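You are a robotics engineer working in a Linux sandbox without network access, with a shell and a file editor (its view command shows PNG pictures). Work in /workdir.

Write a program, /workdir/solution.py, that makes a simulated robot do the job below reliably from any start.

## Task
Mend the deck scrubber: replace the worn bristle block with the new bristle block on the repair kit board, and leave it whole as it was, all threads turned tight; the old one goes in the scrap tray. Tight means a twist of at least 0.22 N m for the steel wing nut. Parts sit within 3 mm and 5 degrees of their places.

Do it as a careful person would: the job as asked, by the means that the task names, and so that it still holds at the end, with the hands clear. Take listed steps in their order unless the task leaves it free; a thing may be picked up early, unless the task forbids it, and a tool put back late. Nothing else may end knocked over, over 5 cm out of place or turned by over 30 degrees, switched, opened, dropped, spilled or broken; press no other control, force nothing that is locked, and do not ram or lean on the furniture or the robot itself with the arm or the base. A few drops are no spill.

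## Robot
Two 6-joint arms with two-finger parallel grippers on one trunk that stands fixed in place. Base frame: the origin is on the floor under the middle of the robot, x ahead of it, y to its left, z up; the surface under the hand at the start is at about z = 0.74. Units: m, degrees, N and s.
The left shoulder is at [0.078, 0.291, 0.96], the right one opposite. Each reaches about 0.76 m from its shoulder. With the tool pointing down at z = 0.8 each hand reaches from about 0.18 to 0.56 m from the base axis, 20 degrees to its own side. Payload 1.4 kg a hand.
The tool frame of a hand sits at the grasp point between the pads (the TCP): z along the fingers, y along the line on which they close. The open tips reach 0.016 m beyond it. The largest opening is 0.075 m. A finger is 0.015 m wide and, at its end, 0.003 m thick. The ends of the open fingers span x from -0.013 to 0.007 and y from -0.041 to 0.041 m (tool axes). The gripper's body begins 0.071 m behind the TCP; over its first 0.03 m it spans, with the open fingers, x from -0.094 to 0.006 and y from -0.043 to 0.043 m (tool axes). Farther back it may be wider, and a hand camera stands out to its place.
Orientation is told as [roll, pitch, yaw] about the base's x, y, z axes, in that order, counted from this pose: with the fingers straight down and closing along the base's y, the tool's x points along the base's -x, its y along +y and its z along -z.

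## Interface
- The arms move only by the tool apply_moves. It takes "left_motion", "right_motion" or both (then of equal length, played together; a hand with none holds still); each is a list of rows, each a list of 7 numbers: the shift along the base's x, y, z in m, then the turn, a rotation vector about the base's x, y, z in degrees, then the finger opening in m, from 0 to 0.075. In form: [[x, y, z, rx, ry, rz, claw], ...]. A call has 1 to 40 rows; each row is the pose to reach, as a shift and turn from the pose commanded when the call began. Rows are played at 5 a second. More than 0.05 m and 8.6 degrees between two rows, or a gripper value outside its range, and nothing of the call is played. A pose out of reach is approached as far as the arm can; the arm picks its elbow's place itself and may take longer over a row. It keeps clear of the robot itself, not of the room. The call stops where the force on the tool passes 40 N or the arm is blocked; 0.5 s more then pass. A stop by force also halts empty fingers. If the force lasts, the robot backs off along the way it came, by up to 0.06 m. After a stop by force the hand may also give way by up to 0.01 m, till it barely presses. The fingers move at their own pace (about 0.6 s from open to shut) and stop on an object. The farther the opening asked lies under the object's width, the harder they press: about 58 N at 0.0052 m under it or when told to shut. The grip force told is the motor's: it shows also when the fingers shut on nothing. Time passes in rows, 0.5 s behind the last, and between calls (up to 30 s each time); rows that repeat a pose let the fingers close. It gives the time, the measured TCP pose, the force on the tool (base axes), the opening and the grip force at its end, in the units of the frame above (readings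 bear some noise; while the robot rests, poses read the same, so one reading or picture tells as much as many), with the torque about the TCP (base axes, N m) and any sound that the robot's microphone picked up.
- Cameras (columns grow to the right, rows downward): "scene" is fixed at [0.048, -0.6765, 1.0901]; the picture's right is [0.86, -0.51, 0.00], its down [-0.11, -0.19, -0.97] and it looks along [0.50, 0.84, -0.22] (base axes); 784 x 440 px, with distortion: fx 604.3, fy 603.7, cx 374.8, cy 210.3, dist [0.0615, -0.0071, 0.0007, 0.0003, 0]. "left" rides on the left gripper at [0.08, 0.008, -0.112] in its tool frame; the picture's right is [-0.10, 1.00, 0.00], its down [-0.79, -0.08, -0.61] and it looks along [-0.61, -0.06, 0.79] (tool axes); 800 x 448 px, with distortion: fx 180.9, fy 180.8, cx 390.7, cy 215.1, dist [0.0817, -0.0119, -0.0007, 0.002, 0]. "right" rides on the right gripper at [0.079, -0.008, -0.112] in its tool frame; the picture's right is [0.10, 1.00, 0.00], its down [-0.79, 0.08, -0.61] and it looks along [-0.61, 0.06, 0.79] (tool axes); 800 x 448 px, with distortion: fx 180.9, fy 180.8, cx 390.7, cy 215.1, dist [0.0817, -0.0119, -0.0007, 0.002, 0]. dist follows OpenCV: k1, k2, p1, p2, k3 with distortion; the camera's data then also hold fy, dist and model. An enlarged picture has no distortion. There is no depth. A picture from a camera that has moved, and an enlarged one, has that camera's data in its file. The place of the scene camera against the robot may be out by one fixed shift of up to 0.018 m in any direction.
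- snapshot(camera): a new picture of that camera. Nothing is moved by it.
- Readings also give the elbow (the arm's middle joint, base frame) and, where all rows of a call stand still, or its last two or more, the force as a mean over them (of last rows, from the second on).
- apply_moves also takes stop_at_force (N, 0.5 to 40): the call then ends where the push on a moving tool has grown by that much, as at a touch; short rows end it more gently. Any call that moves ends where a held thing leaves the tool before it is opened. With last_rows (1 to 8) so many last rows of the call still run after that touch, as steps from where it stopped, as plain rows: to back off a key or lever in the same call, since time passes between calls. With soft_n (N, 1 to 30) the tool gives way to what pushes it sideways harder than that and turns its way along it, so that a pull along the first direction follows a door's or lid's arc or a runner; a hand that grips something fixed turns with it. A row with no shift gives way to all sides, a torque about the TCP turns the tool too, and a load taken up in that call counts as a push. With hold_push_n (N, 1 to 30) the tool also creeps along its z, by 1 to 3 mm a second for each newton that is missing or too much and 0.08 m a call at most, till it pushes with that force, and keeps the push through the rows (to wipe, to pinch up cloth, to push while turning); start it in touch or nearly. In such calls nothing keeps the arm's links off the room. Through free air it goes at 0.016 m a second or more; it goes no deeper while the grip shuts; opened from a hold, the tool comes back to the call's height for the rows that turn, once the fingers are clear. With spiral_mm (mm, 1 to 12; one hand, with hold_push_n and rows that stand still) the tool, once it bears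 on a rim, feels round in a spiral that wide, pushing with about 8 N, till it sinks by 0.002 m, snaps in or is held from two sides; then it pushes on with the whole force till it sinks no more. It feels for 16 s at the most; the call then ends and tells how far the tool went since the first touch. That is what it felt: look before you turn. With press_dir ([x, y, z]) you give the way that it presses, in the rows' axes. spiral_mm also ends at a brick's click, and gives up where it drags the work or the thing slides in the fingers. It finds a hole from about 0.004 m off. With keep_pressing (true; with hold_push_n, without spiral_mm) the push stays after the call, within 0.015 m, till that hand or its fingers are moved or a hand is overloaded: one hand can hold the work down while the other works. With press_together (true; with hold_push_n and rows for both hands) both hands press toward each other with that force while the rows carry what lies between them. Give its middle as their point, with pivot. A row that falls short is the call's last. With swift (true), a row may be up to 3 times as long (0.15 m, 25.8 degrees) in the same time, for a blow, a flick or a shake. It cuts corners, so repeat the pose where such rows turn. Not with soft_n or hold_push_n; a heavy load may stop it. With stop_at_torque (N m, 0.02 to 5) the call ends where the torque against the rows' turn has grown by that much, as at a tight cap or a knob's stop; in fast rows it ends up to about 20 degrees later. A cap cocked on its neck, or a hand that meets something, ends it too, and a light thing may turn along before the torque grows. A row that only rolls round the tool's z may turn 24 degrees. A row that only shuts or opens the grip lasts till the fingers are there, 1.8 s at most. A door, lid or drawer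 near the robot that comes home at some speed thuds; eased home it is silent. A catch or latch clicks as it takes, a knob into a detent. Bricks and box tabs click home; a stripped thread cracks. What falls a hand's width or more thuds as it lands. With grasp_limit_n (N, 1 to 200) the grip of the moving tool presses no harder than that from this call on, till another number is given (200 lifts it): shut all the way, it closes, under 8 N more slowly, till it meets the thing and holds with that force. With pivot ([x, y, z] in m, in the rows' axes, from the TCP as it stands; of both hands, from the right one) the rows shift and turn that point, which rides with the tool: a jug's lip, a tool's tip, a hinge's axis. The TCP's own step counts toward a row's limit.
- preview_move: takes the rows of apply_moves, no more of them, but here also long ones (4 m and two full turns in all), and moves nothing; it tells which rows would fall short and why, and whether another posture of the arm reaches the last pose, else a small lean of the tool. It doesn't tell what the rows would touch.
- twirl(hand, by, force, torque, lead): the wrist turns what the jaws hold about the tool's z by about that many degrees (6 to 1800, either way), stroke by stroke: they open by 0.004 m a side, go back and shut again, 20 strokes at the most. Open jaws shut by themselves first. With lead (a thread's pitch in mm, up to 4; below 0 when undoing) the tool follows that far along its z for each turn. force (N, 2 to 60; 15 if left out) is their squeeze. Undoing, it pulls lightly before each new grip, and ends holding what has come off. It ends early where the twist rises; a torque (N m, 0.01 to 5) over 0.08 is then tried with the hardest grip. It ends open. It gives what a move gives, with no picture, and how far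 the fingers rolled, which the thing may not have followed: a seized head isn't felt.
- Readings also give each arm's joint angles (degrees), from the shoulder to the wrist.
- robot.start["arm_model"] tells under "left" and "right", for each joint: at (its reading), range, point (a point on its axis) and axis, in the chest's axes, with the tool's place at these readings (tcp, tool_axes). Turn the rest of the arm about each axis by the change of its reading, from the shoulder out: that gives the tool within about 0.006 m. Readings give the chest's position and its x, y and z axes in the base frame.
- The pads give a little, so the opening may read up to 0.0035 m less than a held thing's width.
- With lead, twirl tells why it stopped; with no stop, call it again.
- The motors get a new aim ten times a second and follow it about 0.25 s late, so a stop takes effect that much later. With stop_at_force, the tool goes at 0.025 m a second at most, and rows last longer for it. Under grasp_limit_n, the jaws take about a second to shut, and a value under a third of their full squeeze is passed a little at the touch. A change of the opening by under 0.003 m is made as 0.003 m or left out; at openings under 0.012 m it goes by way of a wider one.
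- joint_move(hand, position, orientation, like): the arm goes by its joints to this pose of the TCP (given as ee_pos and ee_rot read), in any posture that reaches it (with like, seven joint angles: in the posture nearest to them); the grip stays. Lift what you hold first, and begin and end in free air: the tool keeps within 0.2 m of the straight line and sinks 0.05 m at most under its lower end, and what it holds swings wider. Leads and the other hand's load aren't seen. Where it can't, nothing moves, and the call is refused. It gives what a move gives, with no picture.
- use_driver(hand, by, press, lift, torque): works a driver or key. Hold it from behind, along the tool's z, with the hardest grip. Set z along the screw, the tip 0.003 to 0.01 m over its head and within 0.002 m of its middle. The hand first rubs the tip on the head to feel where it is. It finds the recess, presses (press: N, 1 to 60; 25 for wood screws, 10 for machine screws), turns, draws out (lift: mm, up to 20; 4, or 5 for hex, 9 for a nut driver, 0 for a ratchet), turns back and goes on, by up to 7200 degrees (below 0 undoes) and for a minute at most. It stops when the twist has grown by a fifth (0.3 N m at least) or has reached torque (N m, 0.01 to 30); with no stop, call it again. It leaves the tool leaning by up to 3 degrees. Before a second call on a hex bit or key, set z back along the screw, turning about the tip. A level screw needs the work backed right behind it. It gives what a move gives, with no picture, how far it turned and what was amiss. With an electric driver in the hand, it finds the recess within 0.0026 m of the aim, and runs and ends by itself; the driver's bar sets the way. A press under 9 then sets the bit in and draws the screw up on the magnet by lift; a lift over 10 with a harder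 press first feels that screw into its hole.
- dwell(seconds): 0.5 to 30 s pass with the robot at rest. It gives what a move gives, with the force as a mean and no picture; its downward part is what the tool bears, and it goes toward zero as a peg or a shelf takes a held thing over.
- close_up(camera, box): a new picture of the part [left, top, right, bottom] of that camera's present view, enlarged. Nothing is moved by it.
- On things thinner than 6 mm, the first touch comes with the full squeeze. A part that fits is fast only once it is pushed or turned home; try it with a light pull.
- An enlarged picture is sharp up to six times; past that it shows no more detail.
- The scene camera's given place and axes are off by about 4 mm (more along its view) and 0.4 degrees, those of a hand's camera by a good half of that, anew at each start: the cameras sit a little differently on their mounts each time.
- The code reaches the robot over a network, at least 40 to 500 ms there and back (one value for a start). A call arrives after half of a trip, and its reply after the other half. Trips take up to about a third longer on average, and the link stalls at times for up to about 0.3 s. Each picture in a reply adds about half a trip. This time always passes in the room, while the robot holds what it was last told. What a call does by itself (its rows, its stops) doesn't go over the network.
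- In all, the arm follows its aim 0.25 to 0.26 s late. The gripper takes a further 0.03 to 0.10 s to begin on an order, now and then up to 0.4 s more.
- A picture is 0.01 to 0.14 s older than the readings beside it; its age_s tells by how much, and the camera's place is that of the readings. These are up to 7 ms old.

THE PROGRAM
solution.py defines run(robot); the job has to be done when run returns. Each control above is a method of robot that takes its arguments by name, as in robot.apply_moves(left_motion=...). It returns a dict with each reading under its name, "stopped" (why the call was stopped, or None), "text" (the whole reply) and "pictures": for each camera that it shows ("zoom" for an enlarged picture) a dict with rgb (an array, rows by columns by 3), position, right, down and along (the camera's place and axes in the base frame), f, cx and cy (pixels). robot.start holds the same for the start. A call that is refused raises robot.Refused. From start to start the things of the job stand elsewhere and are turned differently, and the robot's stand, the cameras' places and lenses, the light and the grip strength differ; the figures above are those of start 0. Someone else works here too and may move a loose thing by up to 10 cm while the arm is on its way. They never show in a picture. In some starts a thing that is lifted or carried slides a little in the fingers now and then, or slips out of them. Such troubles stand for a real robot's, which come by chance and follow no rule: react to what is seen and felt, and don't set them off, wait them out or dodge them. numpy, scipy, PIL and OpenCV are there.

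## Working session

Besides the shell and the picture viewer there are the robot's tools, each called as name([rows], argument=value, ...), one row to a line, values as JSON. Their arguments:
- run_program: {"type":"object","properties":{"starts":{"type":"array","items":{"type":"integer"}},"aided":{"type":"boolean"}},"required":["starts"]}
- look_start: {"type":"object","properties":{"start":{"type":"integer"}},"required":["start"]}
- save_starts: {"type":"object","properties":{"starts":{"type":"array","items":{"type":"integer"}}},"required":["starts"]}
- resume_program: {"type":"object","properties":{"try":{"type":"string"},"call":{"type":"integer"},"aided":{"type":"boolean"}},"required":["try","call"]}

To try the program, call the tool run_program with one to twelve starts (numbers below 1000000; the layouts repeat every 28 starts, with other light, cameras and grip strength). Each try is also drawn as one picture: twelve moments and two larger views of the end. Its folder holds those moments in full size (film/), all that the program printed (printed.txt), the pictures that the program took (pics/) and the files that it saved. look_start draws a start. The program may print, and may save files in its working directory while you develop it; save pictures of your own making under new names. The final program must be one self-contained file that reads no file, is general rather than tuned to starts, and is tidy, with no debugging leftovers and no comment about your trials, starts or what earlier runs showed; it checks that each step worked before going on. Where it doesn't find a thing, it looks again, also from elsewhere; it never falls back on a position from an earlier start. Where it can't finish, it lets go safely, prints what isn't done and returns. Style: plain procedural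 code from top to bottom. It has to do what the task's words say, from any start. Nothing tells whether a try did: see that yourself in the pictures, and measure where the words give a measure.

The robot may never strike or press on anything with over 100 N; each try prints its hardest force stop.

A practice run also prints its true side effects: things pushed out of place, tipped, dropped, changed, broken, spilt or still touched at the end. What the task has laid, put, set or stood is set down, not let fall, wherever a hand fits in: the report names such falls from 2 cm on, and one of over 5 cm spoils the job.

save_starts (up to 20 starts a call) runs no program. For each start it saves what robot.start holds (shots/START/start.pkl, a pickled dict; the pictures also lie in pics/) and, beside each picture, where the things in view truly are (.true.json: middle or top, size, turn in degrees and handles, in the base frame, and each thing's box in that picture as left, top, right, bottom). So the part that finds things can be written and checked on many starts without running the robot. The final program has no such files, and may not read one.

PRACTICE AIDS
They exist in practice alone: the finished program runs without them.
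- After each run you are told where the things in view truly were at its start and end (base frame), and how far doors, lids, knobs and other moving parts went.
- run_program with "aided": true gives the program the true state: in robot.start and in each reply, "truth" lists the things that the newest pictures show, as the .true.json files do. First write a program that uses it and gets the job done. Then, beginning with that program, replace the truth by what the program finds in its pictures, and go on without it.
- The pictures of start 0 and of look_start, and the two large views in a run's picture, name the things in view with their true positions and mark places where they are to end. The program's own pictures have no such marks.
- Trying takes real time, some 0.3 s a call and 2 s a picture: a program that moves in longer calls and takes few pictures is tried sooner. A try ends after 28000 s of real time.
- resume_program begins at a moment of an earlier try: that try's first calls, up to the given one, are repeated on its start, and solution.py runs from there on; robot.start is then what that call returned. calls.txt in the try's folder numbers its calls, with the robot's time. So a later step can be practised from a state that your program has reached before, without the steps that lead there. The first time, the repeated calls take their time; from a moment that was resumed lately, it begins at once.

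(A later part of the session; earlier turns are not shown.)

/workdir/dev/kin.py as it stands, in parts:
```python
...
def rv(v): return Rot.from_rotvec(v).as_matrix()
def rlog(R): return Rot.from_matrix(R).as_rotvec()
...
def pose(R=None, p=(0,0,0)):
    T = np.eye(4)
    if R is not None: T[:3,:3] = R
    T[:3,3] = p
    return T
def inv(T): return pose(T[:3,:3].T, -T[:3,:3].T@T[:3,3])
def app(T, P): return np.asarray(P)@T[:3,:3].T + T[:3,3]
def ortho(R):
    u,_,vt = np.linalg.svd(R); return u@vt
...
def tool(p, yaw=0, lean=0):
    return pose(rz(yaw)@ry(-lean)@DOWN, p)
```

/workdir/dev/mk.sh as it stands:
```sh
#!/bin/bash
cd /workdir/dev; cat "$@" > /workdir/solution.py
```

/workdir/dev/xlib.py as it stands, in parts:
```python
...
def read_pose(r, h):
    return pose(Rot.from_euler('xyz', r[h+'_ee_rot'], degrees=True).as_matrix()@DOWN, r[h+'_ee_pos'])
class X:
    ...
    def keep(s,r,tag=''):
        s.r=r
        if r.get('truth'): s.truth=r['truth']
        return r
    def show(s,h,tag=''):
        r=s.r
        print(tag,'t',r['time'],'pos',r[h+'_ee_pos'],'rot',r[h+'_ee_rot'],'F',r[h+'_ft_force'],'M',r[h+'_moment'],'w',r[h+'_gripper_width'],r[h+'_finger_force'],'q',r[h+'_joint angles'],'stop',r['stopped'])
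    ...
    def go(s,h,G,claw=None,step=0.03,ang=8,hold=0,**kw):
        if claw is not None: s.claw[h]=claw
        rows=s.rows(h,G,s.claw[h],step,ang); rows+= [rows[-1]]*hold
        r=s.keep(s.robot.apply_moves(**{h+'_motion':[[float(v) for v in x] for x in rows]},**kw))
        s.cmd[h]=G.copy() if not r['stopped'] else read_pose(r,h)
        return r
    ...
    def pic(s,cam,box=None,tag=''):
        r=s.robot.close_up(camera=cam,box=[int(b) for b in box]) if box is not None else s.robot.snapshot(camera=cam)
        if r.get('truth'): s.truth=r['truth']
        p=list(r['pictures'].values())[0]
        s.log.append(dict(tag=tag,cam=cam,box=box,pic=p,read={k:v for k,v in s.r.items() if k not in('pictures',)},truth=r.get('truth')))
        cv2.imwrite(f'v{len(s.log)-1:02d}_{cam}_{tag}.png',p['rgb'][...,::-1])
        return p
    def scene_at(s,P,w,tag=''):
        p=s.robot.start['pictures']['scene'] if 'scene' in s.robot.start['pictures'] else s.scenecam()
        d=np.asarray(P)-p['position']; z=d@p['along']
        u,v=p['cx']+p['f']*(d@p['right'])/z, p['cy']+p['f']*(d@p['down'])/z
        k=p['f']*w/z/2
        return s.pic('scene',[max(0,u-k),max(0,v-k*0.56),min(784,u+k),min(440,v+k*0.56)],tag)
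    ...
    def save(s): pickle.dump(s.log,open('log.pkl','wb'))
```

View /workdir/pics/m.png

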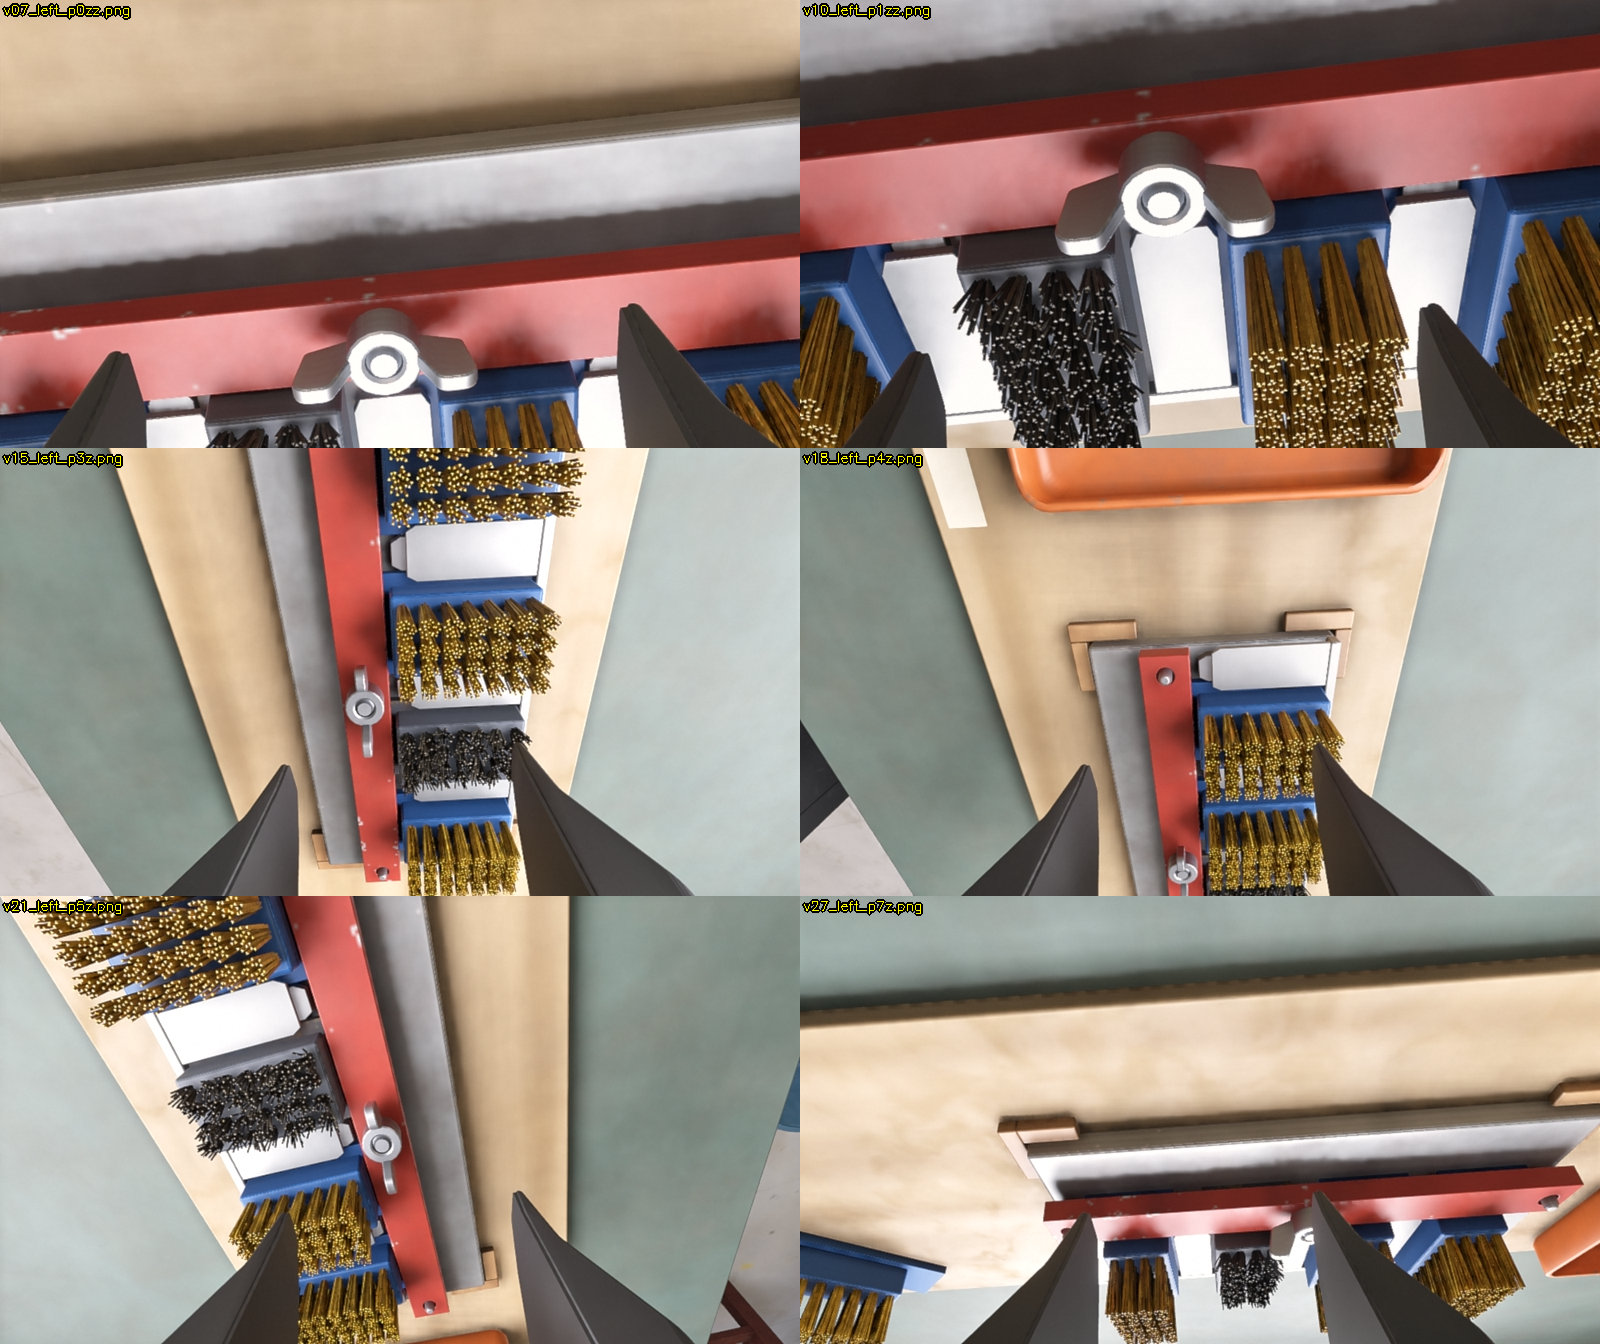

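View /workdir/pics/m2.png

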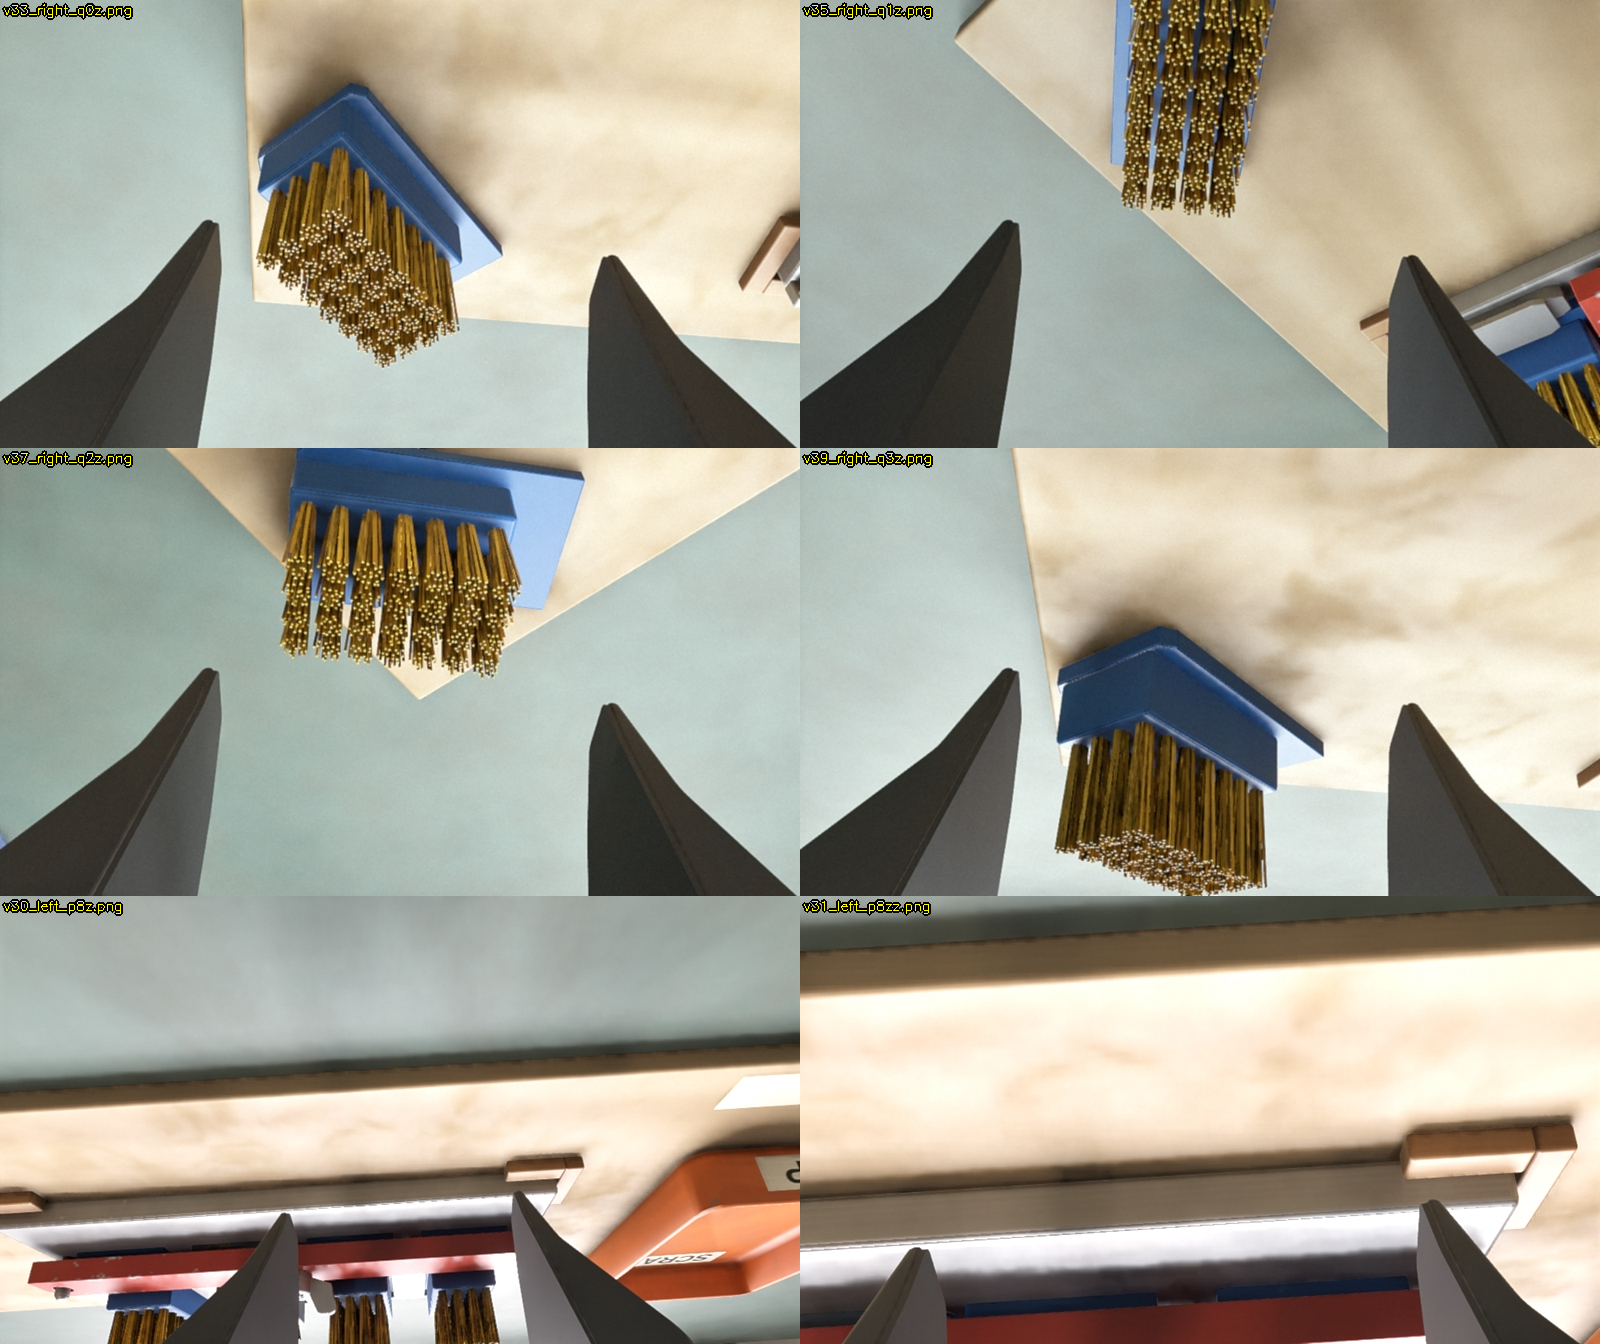

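```bash
cd /workdir/dev; cat > e3.py <<'E'
def settle(x,h,G,n=2):
    x.go(h,G,hold=1)
    for i in range(n):
        x.cmd[h]=read_pose(x.r,h); x.go(h,G,hold=1)
def run(robot):
    x=X(robot)
    x.go('right',tool((0.3,-0.35,0.95),-20))
    for p in [(0.515,0.134,0.85),(0.515,0.022,0.85),(0.41,0.134,0.80)]:
        x.go('left',tool(p,0,20),claw=0.0,hold=2)
        x.show('left','above')
        x.go('left',tool((p[0],p[1],p[2]-0.07),0,20),step=0.003,stop_at_force=6)
        x.show('left','touch'); print(x.r['text'][:300])
        x.scene_at((p[0],p[1],0.80),0.16,'touch')
        x.pic('left',[290,130,490,242],'touch')
        x.go('left',tool((p[0],p[1],0.86),0,20))
    x.save()
E
./mk.sh kin.py xlib.py e3.py
```

```text
(no output)
```

run_program(starts=[0], aided=true)

```text
start 0: the program ran to its end; ended at 26 s after 16 calls; force stops 0; side effects: none; picture: runs/006_start0/film.png
truly, at the start (base frame, m): bristle block middle [0.51, 0.134, 0.787], turned -90.0 degrees; bristle block middle [0.51, 0.078, 0.787], turned -90.0 degrees; bristle block middle [0.542, -0.215, 0.775], turned 134.0 degrees; bristle block middle [0.51, -0.034, 0.787], turned -90.0 degrees; clamp bar middle [0.476, 0.05, 0.772], turned -90.0 degrees; steel wing nut middle [0.476, 0.05, 0.788], turned -90.0 degrees; worn bristle block middle [0.51, 0.022, 0.778], turned -90.0 degrees; scrap top [0.505, 0.285, 0.753], turned -90.0 degrees; scrubber holder middle [0.497, 0.05, 0.769], turned -90.0 degrees; repair kit board middle [0.49, 0.05, 0.747], turned -90.0 degrees; scrap tray middle [0.505, 0.285, 0.763], turned -90.0 degrees
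truly, at the end (base frame, m): bristle block middle [0.51, 0.134, 0.787], turned -90.0 degrees; bristle block middle [0.51, 0.078, 0.787], turned -90.0 degrees; bristle block middle [0.542, -0.215, 0.775], turned 134.0 degrees; bristle block middle [0.51, -0.034, 0.787], turned -90.0 degrees; clamp bar middle [0.476, 0.05, 0.772], turned -90.0 degrees; steel wing nut middle [0.476, 0.05, 0.788], turned -90.0 degrees; worn bristle block middle [0.51, 0.022, 0.778], turned -90.0 degrees; scrap top [0.505, 0.285, 0.753], turned -90.0 degrees; scrubber holder middle [0.498, 0.05, 0.769], turned -90.0 degrees; repair kit board middle [0.49, 0.05, 0.747], turned -90.0 degrees; scrap tray middle [0.505, 0.285, 0.763], turned -90.0 degrees; blue work t-shirt middle [0.457, -0.553, 0.784], its own corners (two of the hem, then the upper outer ends) [[0.466, -0.647, 0.743], [0.439, -0.543, 0.742], [0.586, -0.634, 0.752], [0.398, -0.622, 0.741]], the middle of its top edge [0.49, -0.443, 0.745], 12% lying open
above t 5.3 pos [0.5146, 0.1331, 0.8513] rot [-0.3, -19.8, 0.3] F [-3.9, 1.8, 1.0] M [-0.07, 0.04, 0.01] w 0.0 44.5 q [20.7, 43.3, 0.0, 74.0, 44.0, 96.7, 19.8] stop None
touch t 8.0 pos [0.5145, 0.1327, 0.8311] rot [-0.3, -19.8, 0.2] F [-0.9, 0.4, 1.5] M [-0.03, 0.0, 0.02] w 0.0 44.9 q [20.7, 44.6, 0.0, 76.5, 40.2, 96.7, 19.8] stop stopped in row 10 (left hand): the force on the tool changed by as much as was asked; the commanded pose now lies on the row's line, as far along as the tool got
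time: 8.0
left_ee_pos: [0.5145, 0.1327, 0.8311]
left_ee_rot: [-0.3, -19.8, 0.2]
left_ft_force: [-0.9, 0.4, 1.5]
left_moment: [-0.03, 0.0, 0.02]
left_gripper_width: 0.0
left_finger_force: 44.9
left_joint angles: [20.7, 44.6, 0.0, 76.5, 40.2, 96.7, 19.8]
left_elbow: [0.252, 0.2271, 1.1481]
right_ee_po
above t 11.9 pos [0.5152, 0.0214, 0.8506] rot [-0.1, -20.3, -0.7] F [2.4, -1.4, -0.4] M [-0.06, -0.01, -0.06] w 0.0 44.5 q [32.4, 58.5, 0.0, 46.6, 57.5, 100.4, 30.0] stop None
touch t 15.6 pos [0.5151, 0.0224, 0.8144] rot [0.0, -20.1, -0.6] F [-1.0, 0.2, 1.2] M [0.02, 0.01, 0.04] w 0.0 44.3 q [32.3, 59.8, 0.0, 52.4, 50.6, 100.4, 30.1] stop stopped in row 15 (left hand): the force on the tool changed by as much as was asked; the commanded pose now lies on the row's line, as far along as the tool got
time: 15.6
left_ee_pos: [0.5151, 0.0224, 0.8144]
left_ee_rot: [0.0, -20.1, -0.6]
left_ft_force: [-1.0, 0.2, 1.2]
left_moment: [0.02, 0.01, 0.04]
left_gripper_width: 0.0
left_finger_force: 44.3
left_joint angles: [32.3, 59.8, 0.0, 52.4, 50.6, 100.4, 30.1]
left_elbow: [0.2702, 0.1668, 1.0931]
right_ee
above t 19.9 pos [0.4092, 0.1348, 0.797] rot [0.7, -20.0, 0.7] F [3.3, -3.0, -0.9] M [0.04, -0.01, 0.05] w 0.0 44.6 q [26.6, 29.3, 0.0, 111.3, 21.8, 99.7, 26.0] stop None
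touch t 23.5 pos [0.4103, 0.1346, 0.7659] rot [0.7, -20.2, 0.7] F [-0.4, 0.9, 2.6] M [0.01, 0.0, 0.01] w 0.0 44.7 q [26.6, 33.7, 0.0, 113.0, 15.5, 99.7, 25.9] stop stopped in row 14 (left hand): the force on the tool changed by as much as was asked; the commanded pose now lies on the row's line, as far along as the tool got
time: 23.5
left_ee_pos: [0.4103, 0.1346, 0.7659]
left_ee_rot: [0.7, -20.2, 0.7]
left_ft_force: [-0.4, 0.9, 2.6]
left_moment: [0.01, 0.0, 0.01]
left_gripper_width: 0.0
left_finger_force: 44.7
left_joint angles: [26.6, 33.7, 0.0, 113.0, 15.5, 99.7, 25.9]
left_elbow: [0.2091, 0.225, 1.18]
right_ee_pos:
```

```bash
cd /workdir/dev; cat > vis.py <<'E'
import cv2
from scipy.spatial import ConvexHull

def solid(points, kind='', smooth=30):
    P = np.asarray(points, float) / 1000
    hull = ConvexHull(P)
    eq = hull.equations
    planes = []
    fid = []
    for e in eq:
        for i, p in enumerate(planes):
            if np.abs(p - e).max() < 1e-7:
                fid.append(i); break
        else:
            fid.append(len(planes)); planes.append(e)
    A, B, N1, N2 = [], [], [], []
    for i, (tri, nb) in enumerate(zip(hull.simplices, hull.neighbors)):
        for k in range(3):
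            j = nb[k]
            if j > i and fid[i] != fid[j]:
                a, b = sorted(np.delete(tri, k))
                A.append((a, b)); N1.append(eq[i, :3]); N2.append(eq[j, :3])
    o = sorted(range(len(A)), key=lambda i: A[i])
    A = np.array(A)[o]; N1 = np.array(N1)[o]; N2 = np.array(N2)[o]
    return dict(P=P, planes=np.array(planes), ab=A, n1=N1, n2=N2, kind=kind,
                sharp=(N1 * N2).sum(1) < np.cos(np.radians(smooth)))
def prism(poly, z0, z1, kind=''):
    return solid([(x, y, z) for z in (z0, z1) for x, y in poly], kind)
def box(x0, x1, y0, y1, z0, z1, kind=''):
    return prism([(x0, y0), (x1, y0), (x1, y1), (x0, y1)], z0, z1, kind)
def post(x, y, rings, kind='', n=20):
    a = np.arange(n) * 2 * np.pi / n
    return solid([(x + r * np.cos(t), y + r * np.sin(t), z) for r, z in rings for t in a], kind)

def project(cam, Pc):
    z = np.maximum(Pc[..., 2], 1e-4)
    x, y = Pc[..., 0] / z, Pc[..., 1] / z
    if 'dist' in cam:
        k1, k2, p1, p2, k3 = cam['dist']
        r2 = x * x + y * y
        g = 1 + r2 * (k1 + r2 * (k2 + r2 * k3))
        x, y = x * g + 2 * p1 * x * y + p2 * (r2 + 2 * x * x), y * g + p1 * (r2 + 2 * y * y) + 2 * p2 * x * y
        x = np.where(r2 > 5.5, 1e3, x)
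    return np.stack([cam['cx'] + cam['f'] * x, cam['cy'] + cam.get('fy', cam['f']) * y], -1)
def cam_pose(cam):
    return pose(ortho(np.array([cam['right'], cam['down'], cam['along']]).T), cam['position'])

def hidden(Pc, scene, eps=0.0002):
    out = np.zeros(len(Pc), bool)
    for solids, T in scene:
        Ti = inv(T); o = Ti[:3, 3]; D = app(Ti, Pc) - o
        for s in solids:
            n = s['planes'][:, :3]
            num = -(n @ o + s['planes'][:, 3] + eps)
            den = D @ n.T
            t = num / np.where(np.abs(den) < 1e-12, 1e-12, den)
            t0 = np.where(den < 0, t, 0).max(1); t1 = np.where(den >= 0, t, 1).min(1)
            out |= np.maximum(t0, 0) < np.minimum(t1, 1)
    return out

def samples(cam, solids, T, scene, gap=6):
    """visible edge points of solids (T: part -> camera)"""
    o = inv(T)[:3, 3]; H, W = cam['rgb'].shape[:2]
    rows = []
    for si, s in enumerate(solids):
        if s['kind'] == 'veil': continue
        a, b = s['P'][s['ab'][:, 0]], s['P'][s['ab'][:, 1]]
        v = o - (a + b) / 2
        f1, f2 = (s['n1'] * v).sum(1) > 0, (s['n2'] * v).sum(1) > 0
        for e in np.flatnonzero((f1 != f2) | (f1 & f2 & s['sharp'])):
            L = np.linalg.norm(b[e] - a[e])
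            d = max(0.05, np.linalg.norm(o - (a[e] + (b[e] - a[e]) * np.clip((o - a[e]) @ (b[e] - a[e]) / L ** 2, 0, 1))))
            n = max(1, int(L * cam['f'] / d / gap))
            for t in (np.arange(n) + 0.5) / n: rows.append((si, e, t, f1[e] != f2[e]))
    rows = np.array(rows)
    S = dict(si=rows[:, 0].astype(int), e=rows[:, 1].astype(int), t=rows[:, 2], sil=rows[:, 3] > 0)
    S['P'], S['D'] = points_of(solids, S)
    Pc = app(T, S['P']); uv = project(cam, Pc)
    ok = (Pc[:, 2] > 0.02) & (uv[:, 0] > 3) & (uv[:, 0] < W - 4) & (uv[:, 1] > 3) & (uv[:, 1] < H - 4)
    ok[ok] = ~hidden(Pc[ok], scene)
    return {k: v[ok] for k, v in S.items()}
def points_of(solids, S):
    P = np.zeros((len(S['t']), 3)); D = P.copy()
    for si in np.unique(S['si']):
        m = S['si'] == si; s = solids[si]
        a, b = s['P'][s['ab'][S['e'][m], 0]], s['P'][s['ab'][S['e'][m], 1]]
        P[m] = a + (b - a) * S['t'][m, None]; D[m] = (b - a) / np.linalg.norm(b - a, axis=1)[:, None]
    return P, D
def normals(cam, T, S):
    uv = project(cam, app(T, S['P']))
    t = project(cam, app(T, S['P'] + 1e-4 * S['D'])) - uv
    t /= np.linalg.norm(t, axis=1)[:, None] + 1e-12
    return uv, np.stack([-t[:, 1], t[:, 0]], 1), t
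def prepared(cam):
    if 'img' not in cam:
        cam['img'] = cv2.GaussianBlur(np.sqrt(cam['rgb'].astype(np.float32) / 255), (0, 0), 0.7)
    return cam['img']
def profiles(cam, uv, n, t, reach):
    off = np.arange(-reach - 1, reach + 1.01, 0.5)
    img = prepared(cam); acc = 0
    for s in (-2, -1, 0, 1, 2):
        q = (uv + s * t)[:, None] + off[None, :, None] * n[:, None]
        acc = acc + cv2.remap(img, q[..., 0].astype(np.float32), q[..., 1].astype(np.float32), cv2.INTER_LINEAR, borderMode=cv2.BORDER_REPLICATE)
    g = (acc[:, 4:] - acc[:, :-4]) / 10
    return off[2:-2], g
def strength(g):
    lum = g.mean(-1); ch = g - lum[..., None]
    return np.sqrt(lum ** 2 + 3 * (ch ** 2).sum(-1))
def match(cam, T, S, reach):
    uv, n, t = normals(cam, T, S)
    off, g = profiles(cam, uv, n, t, reach)
    m = strength(g)
    peak = np.zeros_like(m, bool); peak[:, 1:-1] = (m[:, 1:-1] >= m[:, :-2]) & (m[:, 1:-1] > m[:, 2:])
    sc = np.where(peak, m * np.exp(-0.5 * (off / (0.6 * reach)) ** 2), 0)
    k = np.clip(sc.argmax(1), 1, len(off) - 2); i = np.arange(len(k))
    a, b, c = m[i, k - 1], m[i, k], m[i, k + 1]
    d = off[k] + 0.5 * np.clip(0.5 * (a - c) / np.minimum(a - 2 * b + c, -1e-9), -1, 1)
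    w = np.where(sc[i, k] > 0, np.clip((b - 0.004) / 0.03, 0, 1), 0)
    return uv + d[:, None] * n, n, w
def twist(x): return pose(rv(x[3:]), x[:3])
def fit(cam, solids, T, others=(), reaches=(12, 8, 5, 3, 2), prior=None):
    for reach in reaches:
        S = samples(cam, solids, T, [(solids, T)] + list(others))
        q, n, w = match(cam, T, S, reach)
        for it in range(4):
            res = lambda T: ((project(cam, app(T, S['P'])) - q) * n).sum(1)
            r = res(T)
            J = np.stack([(res(T @ twist(d)) - r) / 1e-5 for d in np.eye(6) * 1e-5], 1)
            ww = w / (1 + (r / (0.25 * reach)) ** 2) ** (1 if it < 2 else 2)
            x = -np.linalg.solve(J.T @ (J * ww[:, None]) + np.diag([1e4] * 3 + [1e2] * 3), J.T @ (ww * r))
            T = T @ twist(x)
    return T, dict(S=S, q=q, n=n, w=w, r=res(T))
def draw(cam, items, scale=1, others=()):
    im = cv2.resize(cam['rgb'][..., ::-1], None, fx=scale, fy=scale, interpolation=cv2.INTER_CUBIC)
    for (solids, T), col in zip(items, [(0, 255, 0), (255, 255, 0), (255, 0, 255), (0, 255, 255), (255,255,255)] * 3):
        S = samples(cam, solids, T, list(items) + list(others), gap=2.5)
        if not len(S['t']): continue
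        for u, v in (project(cam, app(T, S['P'])) + 0.5) * scale - 0.5:
            im[int(round(v)), int(round(u))] = col
            if scale > 1: im[int(round(v)):int(round(v)) + 2, int(round(u)):int(round(u)) + 2] = col
    return im
E
cat > model0.py <<'E'
G = dict(px0=-36.5, px1=76, pz=12, wx0=74.5, wx1=78.5, wz=20.5, barz0=17.5, barz1=28.5, barx=11, piny=112, pinr=3, pinz=34.5, pinz1=32.5, pinr1=1.5, holer=4.5,
         fx0=-6, fx1=74, fy=21.5, fz=5.5, fc=3, bx0=14, bx1=73, by=17.5, bz=22, lx0=20, lx1=74, ly=9.5, lcx=4, lcy=3, lz0=18.2, lz1=20.5,
         rx0=14, ry=5.8, rcx=5, rcy=3, boardx0=-91, boardx1=119, boardy=310, kx0=-37.5, kx1=79.5, ky=123, kw=6, kl=25, kz=6, hubr=8.5, hubz=39,
         endy=122)
def block_solids(g, y=0, z=12, tall=53, kind='blue'):
    c=g['fc']
    return [prism([(g['fx0'],y-g['fy']),(g['fx1']-c,y-g['fy']),(g['fx1'],y-g['fy']+c),(g['fx1'],y+g['fy']-c),(g['fx1']-c,y+g['fy']),(g['fx0'],y+g['fy'])],z,z+g['fz'],kind),
            box(g['bx0'],g['bx1'],y-g['by'],y+g['by'],z+g['fz'],z+g['bz'],kind),
            solid([(x,y+s*w,h) for x0,x1,w,h in [(15,72,15.5,z+g['bz']),(13.5,73.5,17.5,z+tall+0.5)] for x in (x0,x1) for s in (-1,1)],'veil')]
def model(g):
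    S=[box(g['boardx0'],g['boardx1'],-g['boardy'],g['boardy'],-9,0,'board'), box(g['px0'],g['px1'],-122,122,0,g['pz'],'plate'),
       box(g['wx0'],g['wx1'],-122,122,g['pz'],g['wz'],'wall'), box(-g['barx'],g['barx'],-122,122,g['barz0'],g['barz1'],'red')]
    for s in (-1,1):
        S.append(post(0,s*g['piny'],[(g['pinr'],g['pz']),(g['pinr'],g['pinz1']),(g['pinr1'],g['pinz'])],'pin'))
        for x,d in ((g['kx0'],-1),(g['kx1'],1)):
            S.append(box(x,x+d*g['kw'],s*g['ky'],s*(g['ky']+g['kw']-g['kl']),0,g['kz'],'bracket'))
            S.append(box(x+d*g['kw'],x+d*(g['kw']-g['kl']),s*g['ky'],s*(g['ky']+g['kw']),0,g['kz'],'bracket'))
    for y in (-84,-28,28,84): S+=block_solids(g,y,g['pz'],35 if y==-28 else 53)
    for y in (-112,-56,0,56,112):
        S.append(prism([(g['lx0'],y-g['ly']+g['lcy']),(g['lx0']+g['lcx'],y-g['ly']),(g['lx1'],y-g['ly']),(g['lx1'],y+g['ly']),(g['lx0']+g['lcx'],y+g['ly']),(g['lx0'],y+g['ly']-g['lcy'])],g['lz0'],g['lz1'],'lip'))
        S.append(prism([(g['rx0'],y-g['ry']+g['rcy']),(g['rx0']+g['rcx'],y-g['ry']),(g['lx1'],y-g['ry']),(g['lx1'],y+g['ry']),(g['rx0']+g['rcx'],y+g['ry']),(g['rx0'],y+g['ry']-g['rcy'])],g['pz'],g['lz0'],'rail'))
    S.append(post(0,0,[(g['hubr'],g['barz1']),(g['hubr'],g['hubz'])],'hub'))
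    for s in (-1,1): S.append(box(-3,3,s*7,s*21,29,50,'veil'))
    return S
def fingers(w, m=2.0):
    S=[]
    for s in (-1,1):
        y=w*500
        S.append(solid([(x,s*(y+d),z) for x0,x1,t,z in [(-7-m,7+m,2.5+m,16+m),(-32-m,7+m,7+m,-11)] for x in (x0,x1) for d in (-m,t)],'veil'))
        S.append(solid([(x,s*(y+d),z) for x0,x1,t,z in [(-32-m,7+m,7+m,-11),(-75-m,7+m,21+m,-55),(-95,7+m,22+m,-71)] for x in (x0,x1) for d in (-m,t)],'veil'))
    S.append(box(-95,10,-65,65,-130,-68,'veil'))
    return S
E
cat > t2.py <<'E'
exec(open('kin.py').read()); exec(open('xlib.py').read()); exec(open('vis.py').read()); exec(open('model0.py').read())
import sys,time
log=pickle.load(open('../runs/005_start0/log.pkl','rb'))
M=model(G); TH=pose(None,(0.476,0.05,0.749))
ims=[]
for i in [6,9,12,15,18,21,24,27]:
    e=log[i]; cam=e['pic']; C=cam_pose(cam); E=read_pose(e['read'],e['cam'])
    F=[(fingers(e['read']['left_gripper_width']),inv(C)@E)]
    T0=inv(C)@TH
    t=time.time(); T,info=fit(cam,M,T0,F,reaches=(20,14,10,7,5,3,2))
    Et=TH@inv(T)@inv(C)@E
    print(i,e['tag'],'dp',(Et[:3,3]-E[:3,3])*1000,'dr',np.degrees(rlog(Et[:3,:3]@E[:3,:3].T)),len(info['r']),np.median(np.abs(info['r'])),time.time()-t)
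    cv2.imwrite(f'../pics/o{i}.png',draw(cam,[(M,T)],2,F))
E
python3 t2.py
```

```text
6 p0z dp [2.399  2.4813 1.6342] dr [ 0.8683  1.8188 -0.6207] 1058 0.7816643995284939 0.3474409580230713
9 p1z dp [-3.2864  2.8818  1.5027] dr [ 0.674   0.1168 -0.7414] 994 0.6182013033440141 0.3116626739501953
12 p2z dp [-0.4564 -1.9433 -2.574 ] dr [2.1231 0.6102 1.0486] 744 1.064695848201049 0.294079065322876
15 p3z dp [1.8519 3.2172 1.0699] dr [ 0.8702 -0.6631 -0.5468] 712 0.5861495110197237 0.29337406158447266
18 p4z dp [1.2944 3.1763 1.6415] dr [ 0.8784 -0.6654 -0.6311] 729 0.6510801394655256 0.27880406379699707
21 p5z dp [-0.8066 -0.7761  0.3262] dr [ 0.6384 -0.1974 -0.6548] 857 0.6075962703207082 0.3045470714569092
24 p6z dp [0.6943 3.1387 0.0688] dr [-0.2845  2.2002 -1.3677] 845 0.6121340977993934 0.29519081115722656
27 p7z dp [-3.897   0.9609  0.2081] dr [ 1.1109 -0.1207 -0.664 ] 1077 0.47264992059304256 0.3276851177215576
```

View /workdir/pics/o9.png

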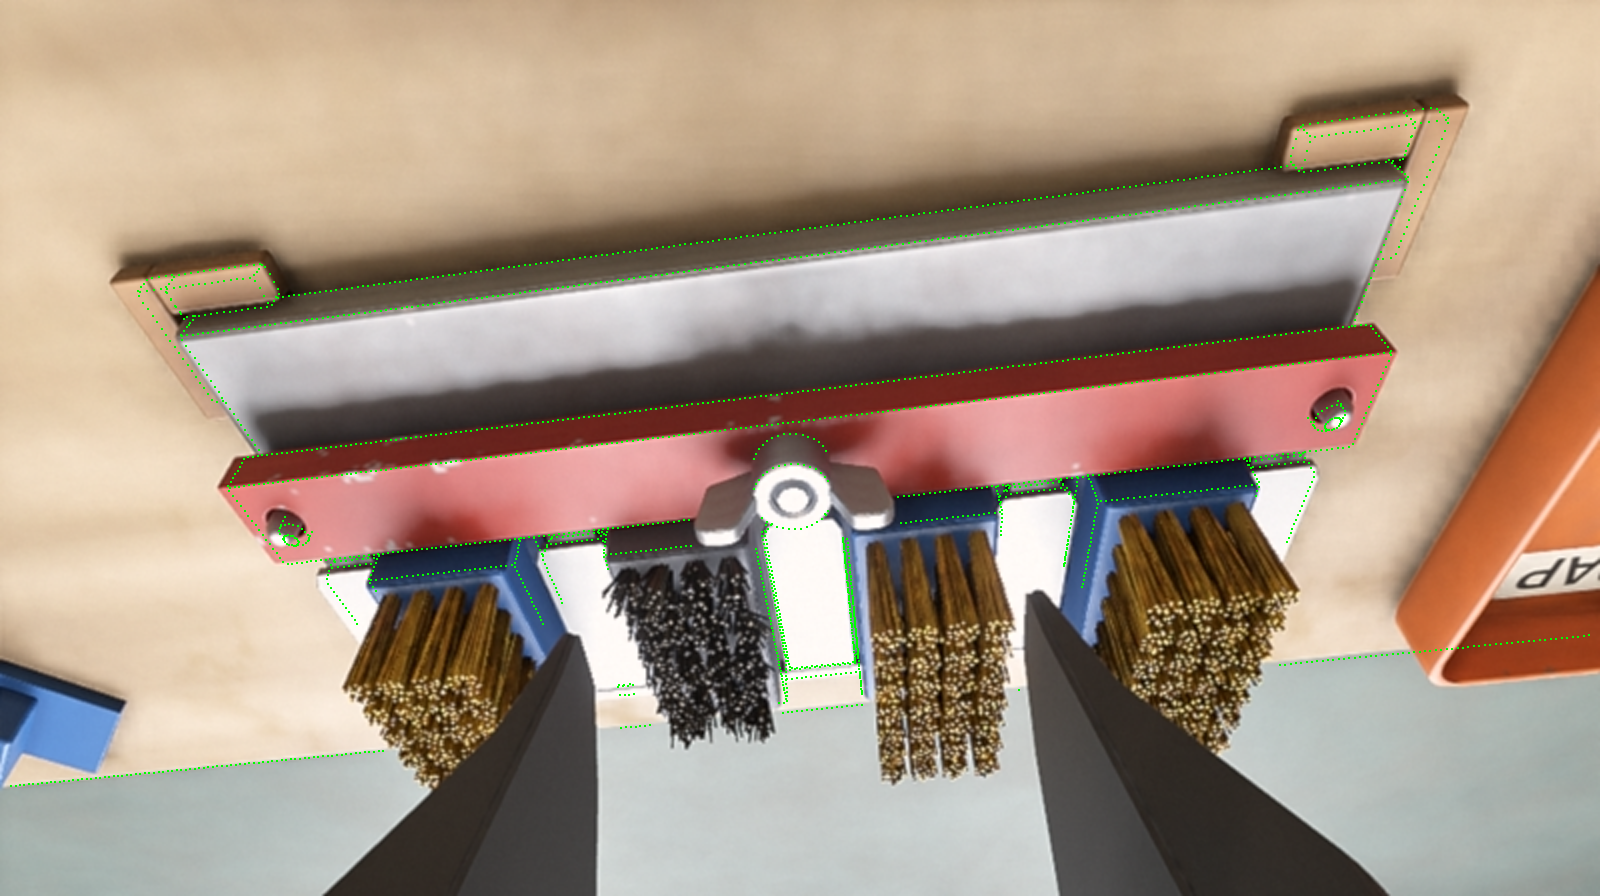

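View /workdir/pics/o18.png

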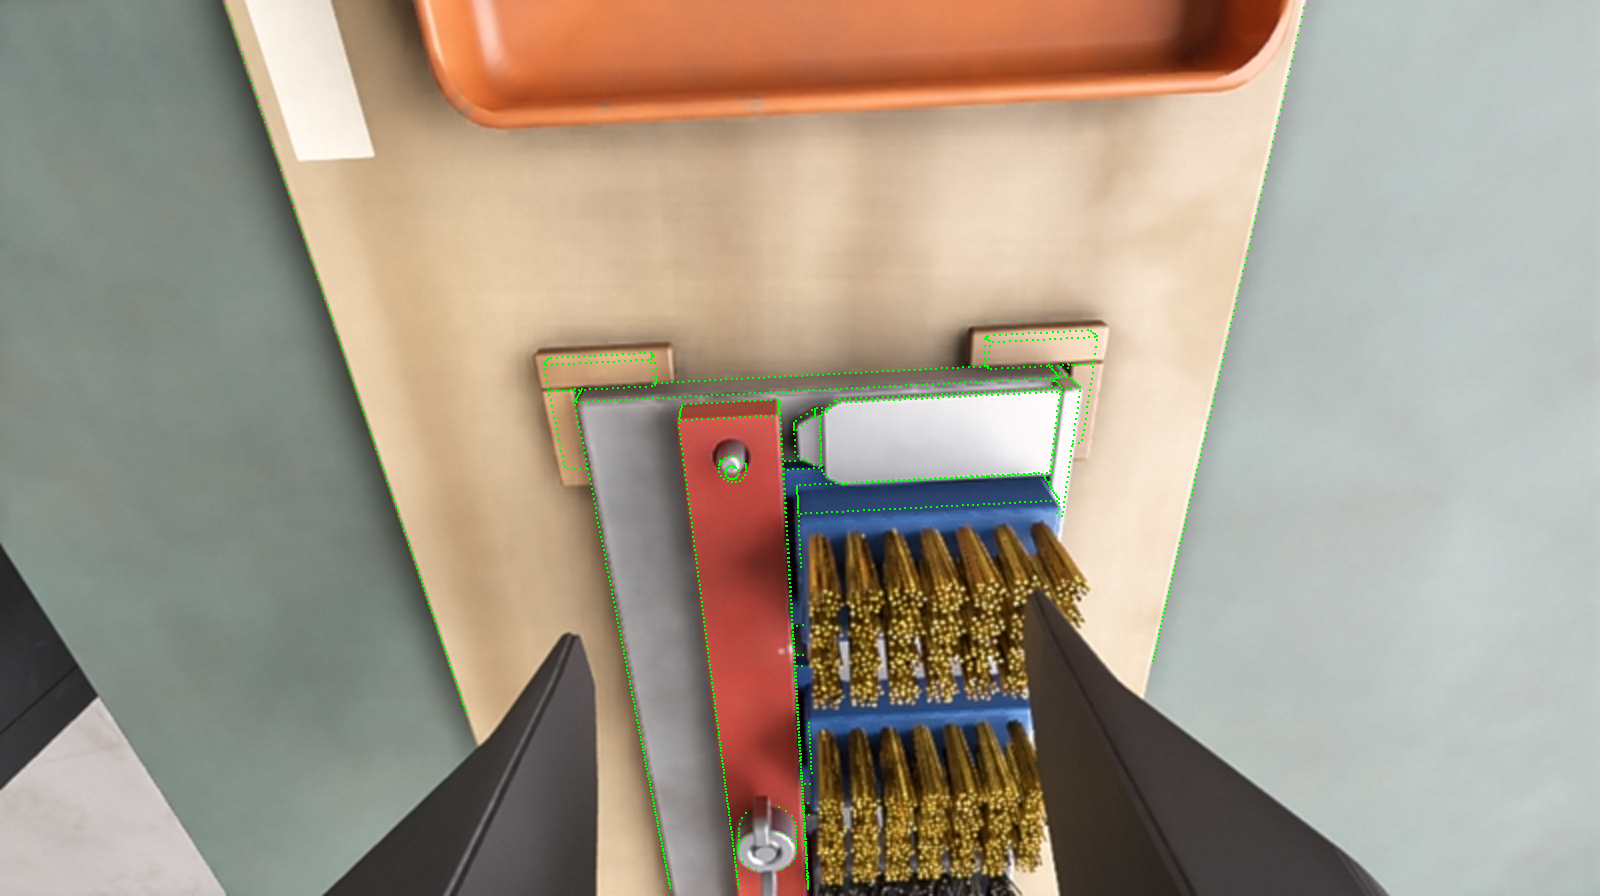

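```bash
cd /workdir/dev; cat > ba.py <<'E'
def bundle(views, model, G, free, reaches=(5,4,3,3,2,2), verbose=True):
    G=dict(G)
    for reach in reaches:
        M=model(G); Ms=[model({**G,k:G[k]+0.02}) for k in free]
        nf=len(free); Hs=np.eye(nf)*2.0; gs=np.zeros(nf); keep=[]; rs=[]; cnt=np.zeros(nf)
        for v in views:
            cam=v['cam']
            v['T'],info=fit(cam,M,v['T'],v['F'],reaches=(reach,))
            T=v['T']; S,q,n,w=info['S'],info['q'],info['n'],info['w']
            res=lambda T,P: ((project(cam,app(T,P))-q)*n).sum(1)
            r=res(T,S['P']); ww=w/(1+(r/(0.4*reach))**2)
            Jp=np.stack([(res(T@twist(d),S['P'])-r)/1e-5 for d in np.eye(6)*1e-5],1)
            Jg=np.stack([(res(T,points_of(m,S)[0])-r)/0.02 for m in Ms],1)
            A=Jp.T@(Jp*ww[:,None])+np.eye(6)*1e-3; B=Jp.T@(Jg*ww[:,None]); Ai=np.linalg.inv(A)
            Hs+=Jg.T@(Jg*ww[:,None])-B.T@Ai@B; gs+=Jg.T@(ww*r)-B.T@Ai@(Jp.T@(ww*r))
            keep.append((Ai,B,Jp.T@(ww*r))); rs.append(np.median(np.abs(r)))
        d=-np.linalg.solve(Hs,gs)
        for k,x in zip(free,d): G[k]+=x
        for v,(Ai,B,g) in zip(views,keep): v['T']=v['T']@twist(-Ai@(g+B@d))
        print('reach',reach,'med',np.round(rs,2))
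    sd=np.sqrt(np.diag(np.linalg.inv(Hs)))
    print(', '.join(f'{k}={G[k]:.2f}({s:.2f})' for k,s in zip(free,sd)))
    return G
E
cat > t3.py <<'E'
exec(open('kin.py').read()); exec(open('xlib.py').read()); exec(open('vis.py').read()); exec(open('model0.py').read()); exec(open('ba.py').read())
import json
G.update(kx0=-37.5,kx1=79.5,ky=123,kw=8,kl=30,kz=6,piny=113,pinz=34,pinz1=32)
log=pickle.load(open('../runs/005_start0/log.pkl','rb'))
M=model(G); TH=pose(None,(0.476,0.05,0.749))
views=[]
for i in [6,9,12,15,18,21,24,27,30]:
    e=log[i]; cam=e['pic']; C=cam_pose(cam); E=read_pose(e['read'],e['cam'])
    F=[(fingers(e['read']['left_gripper_width']),inv(C)@E)]
    T,info=fit(cam,M,inv(C)@TH,F,reaches=(20,14,10,7,5,3,2))
    views.append(dict(cam=cam,T=T,F=F))
    if i in (6,9,15,18,21,24): views.append(dict(cam=log[i+1]['pic'],T=T,F=F))
def load(f):
    c={k:(np.array(v) if isinstance(v,list) else v) for k,v in json.load(open(f+'.json')).items()}; c['rgb']=cv2.imread(f+'.png')[...,::-1].copy(); return c
T=None
for k in (1,3,2):
    cam=load(f'../runs/004_start0/pics/00{k}_zoom')
    if T is None: T,_=fit(cam,M,inv(cam_pose(cam))@TH,reaches=(30,20,14,10,7,5,3,2))
    views.append(dict(cam=cam,T=T,F=[]))
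free=[k for k in G if k not in('barx','fx0','fx1','fc','holer','endy','boardy','fy','fz')]
G=bundle(views,model,G,free,reaches=(6,5,4,3,3,2,2))
M=model(G)
for i,v in enumerate(views): cv2.imwrite(f'../pics/o{i}.png',draw(v['cam'],[(M,v['T'])],2,v['F']))
pickle.dump((G,views),open('ba0.pkl','wb'))
E
python3 t3.py
```

```text
reach 6 med [0.75 0.41 0.69 0.83 1.7  0.58 1.   0.65 1.17 0.7  1.11 0.83 1.36 0.65 0.52 1.41 1.62 1.86]
reach 5 med [0.68 0.27 0.47 0.9  1.57 0.54 0.39 0.47 0.75 0.46 0.43 0.62 0.71 0.47 0.46 1.18 1.51 1.41]
reach 4 med [0.54 0.27 0.4  0.85 1.36 0.45 0.34 0.36 0.62 0.43 0.46 0.55 0.76 0.45 0.42 1.03 1.25 1.06]
reach 3 med [0.42 0.26 0.36 0.85 1.23 0.4  0.31 0.33 0.51 0.43 0.56 0.52 0.63 0.37 0.38 0.97 1.09 0.89]
reach 3 med [0.36 0.26 0.36 0.65 1.17 0.38 0.25 0.33 0.45 0.42 0.6  0.52 0.65 0.35 0.34 0.99 1.05 0.88]
reach 2 med [0.35 0.22 0.34 0.56 0.98 0.33 0.23 0.29 0.45 0.43 0.58 0.5  0.66 0.35 0.32 0.88 0.95 0.79]
reach 2 med [0.36 0.22 0.34 0.71 0.98 0.31 0.23 0.29 0.44 0.43 0.56 0.43 0.53 0.34 0.33 0.9  0.96 0.78]
px0=-35.86(0.02), px1=78.18(0.10), pz=11.65(0.03), wx0=73.92(0.06), wx1=78.59(0.06), wz=21.22(0.08), barz0=17.23(0.04), barz1=28.40(0.04), piny=113.21(0.04), pinr=3.06(0.05), pinz=33.41(0.07), pinz1=31.14(0.20), pinr1=1.85(0.03), bx0=13.41(0.02), bx1=72.44(0.06), by=17.12(0.02), bz=23.67(0.04), lx0=20.18(0.04), lx1=74.00(0.06), ly=9.71(0.02), lcx=4.35(0.12), lcy=3.05(0.08), lz0=19.26(0.06), lz1=20.94(0.05), rx0=14.07(0.06), ry=5.78(0.05), rcx=4.16(0.14), rcy=3.07(0.16), boardx0=-91.02(0.04), boardx1=117.87(0.08), kx0=-37.42(0.04), kx1=80.01(0.07), ky=123.74(0.03), kw=7.49(0.03), kl=31.07(0.05), kz=5.78(0.04), hubr=8.57(0.02), hubz=38.61(0.07)
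```

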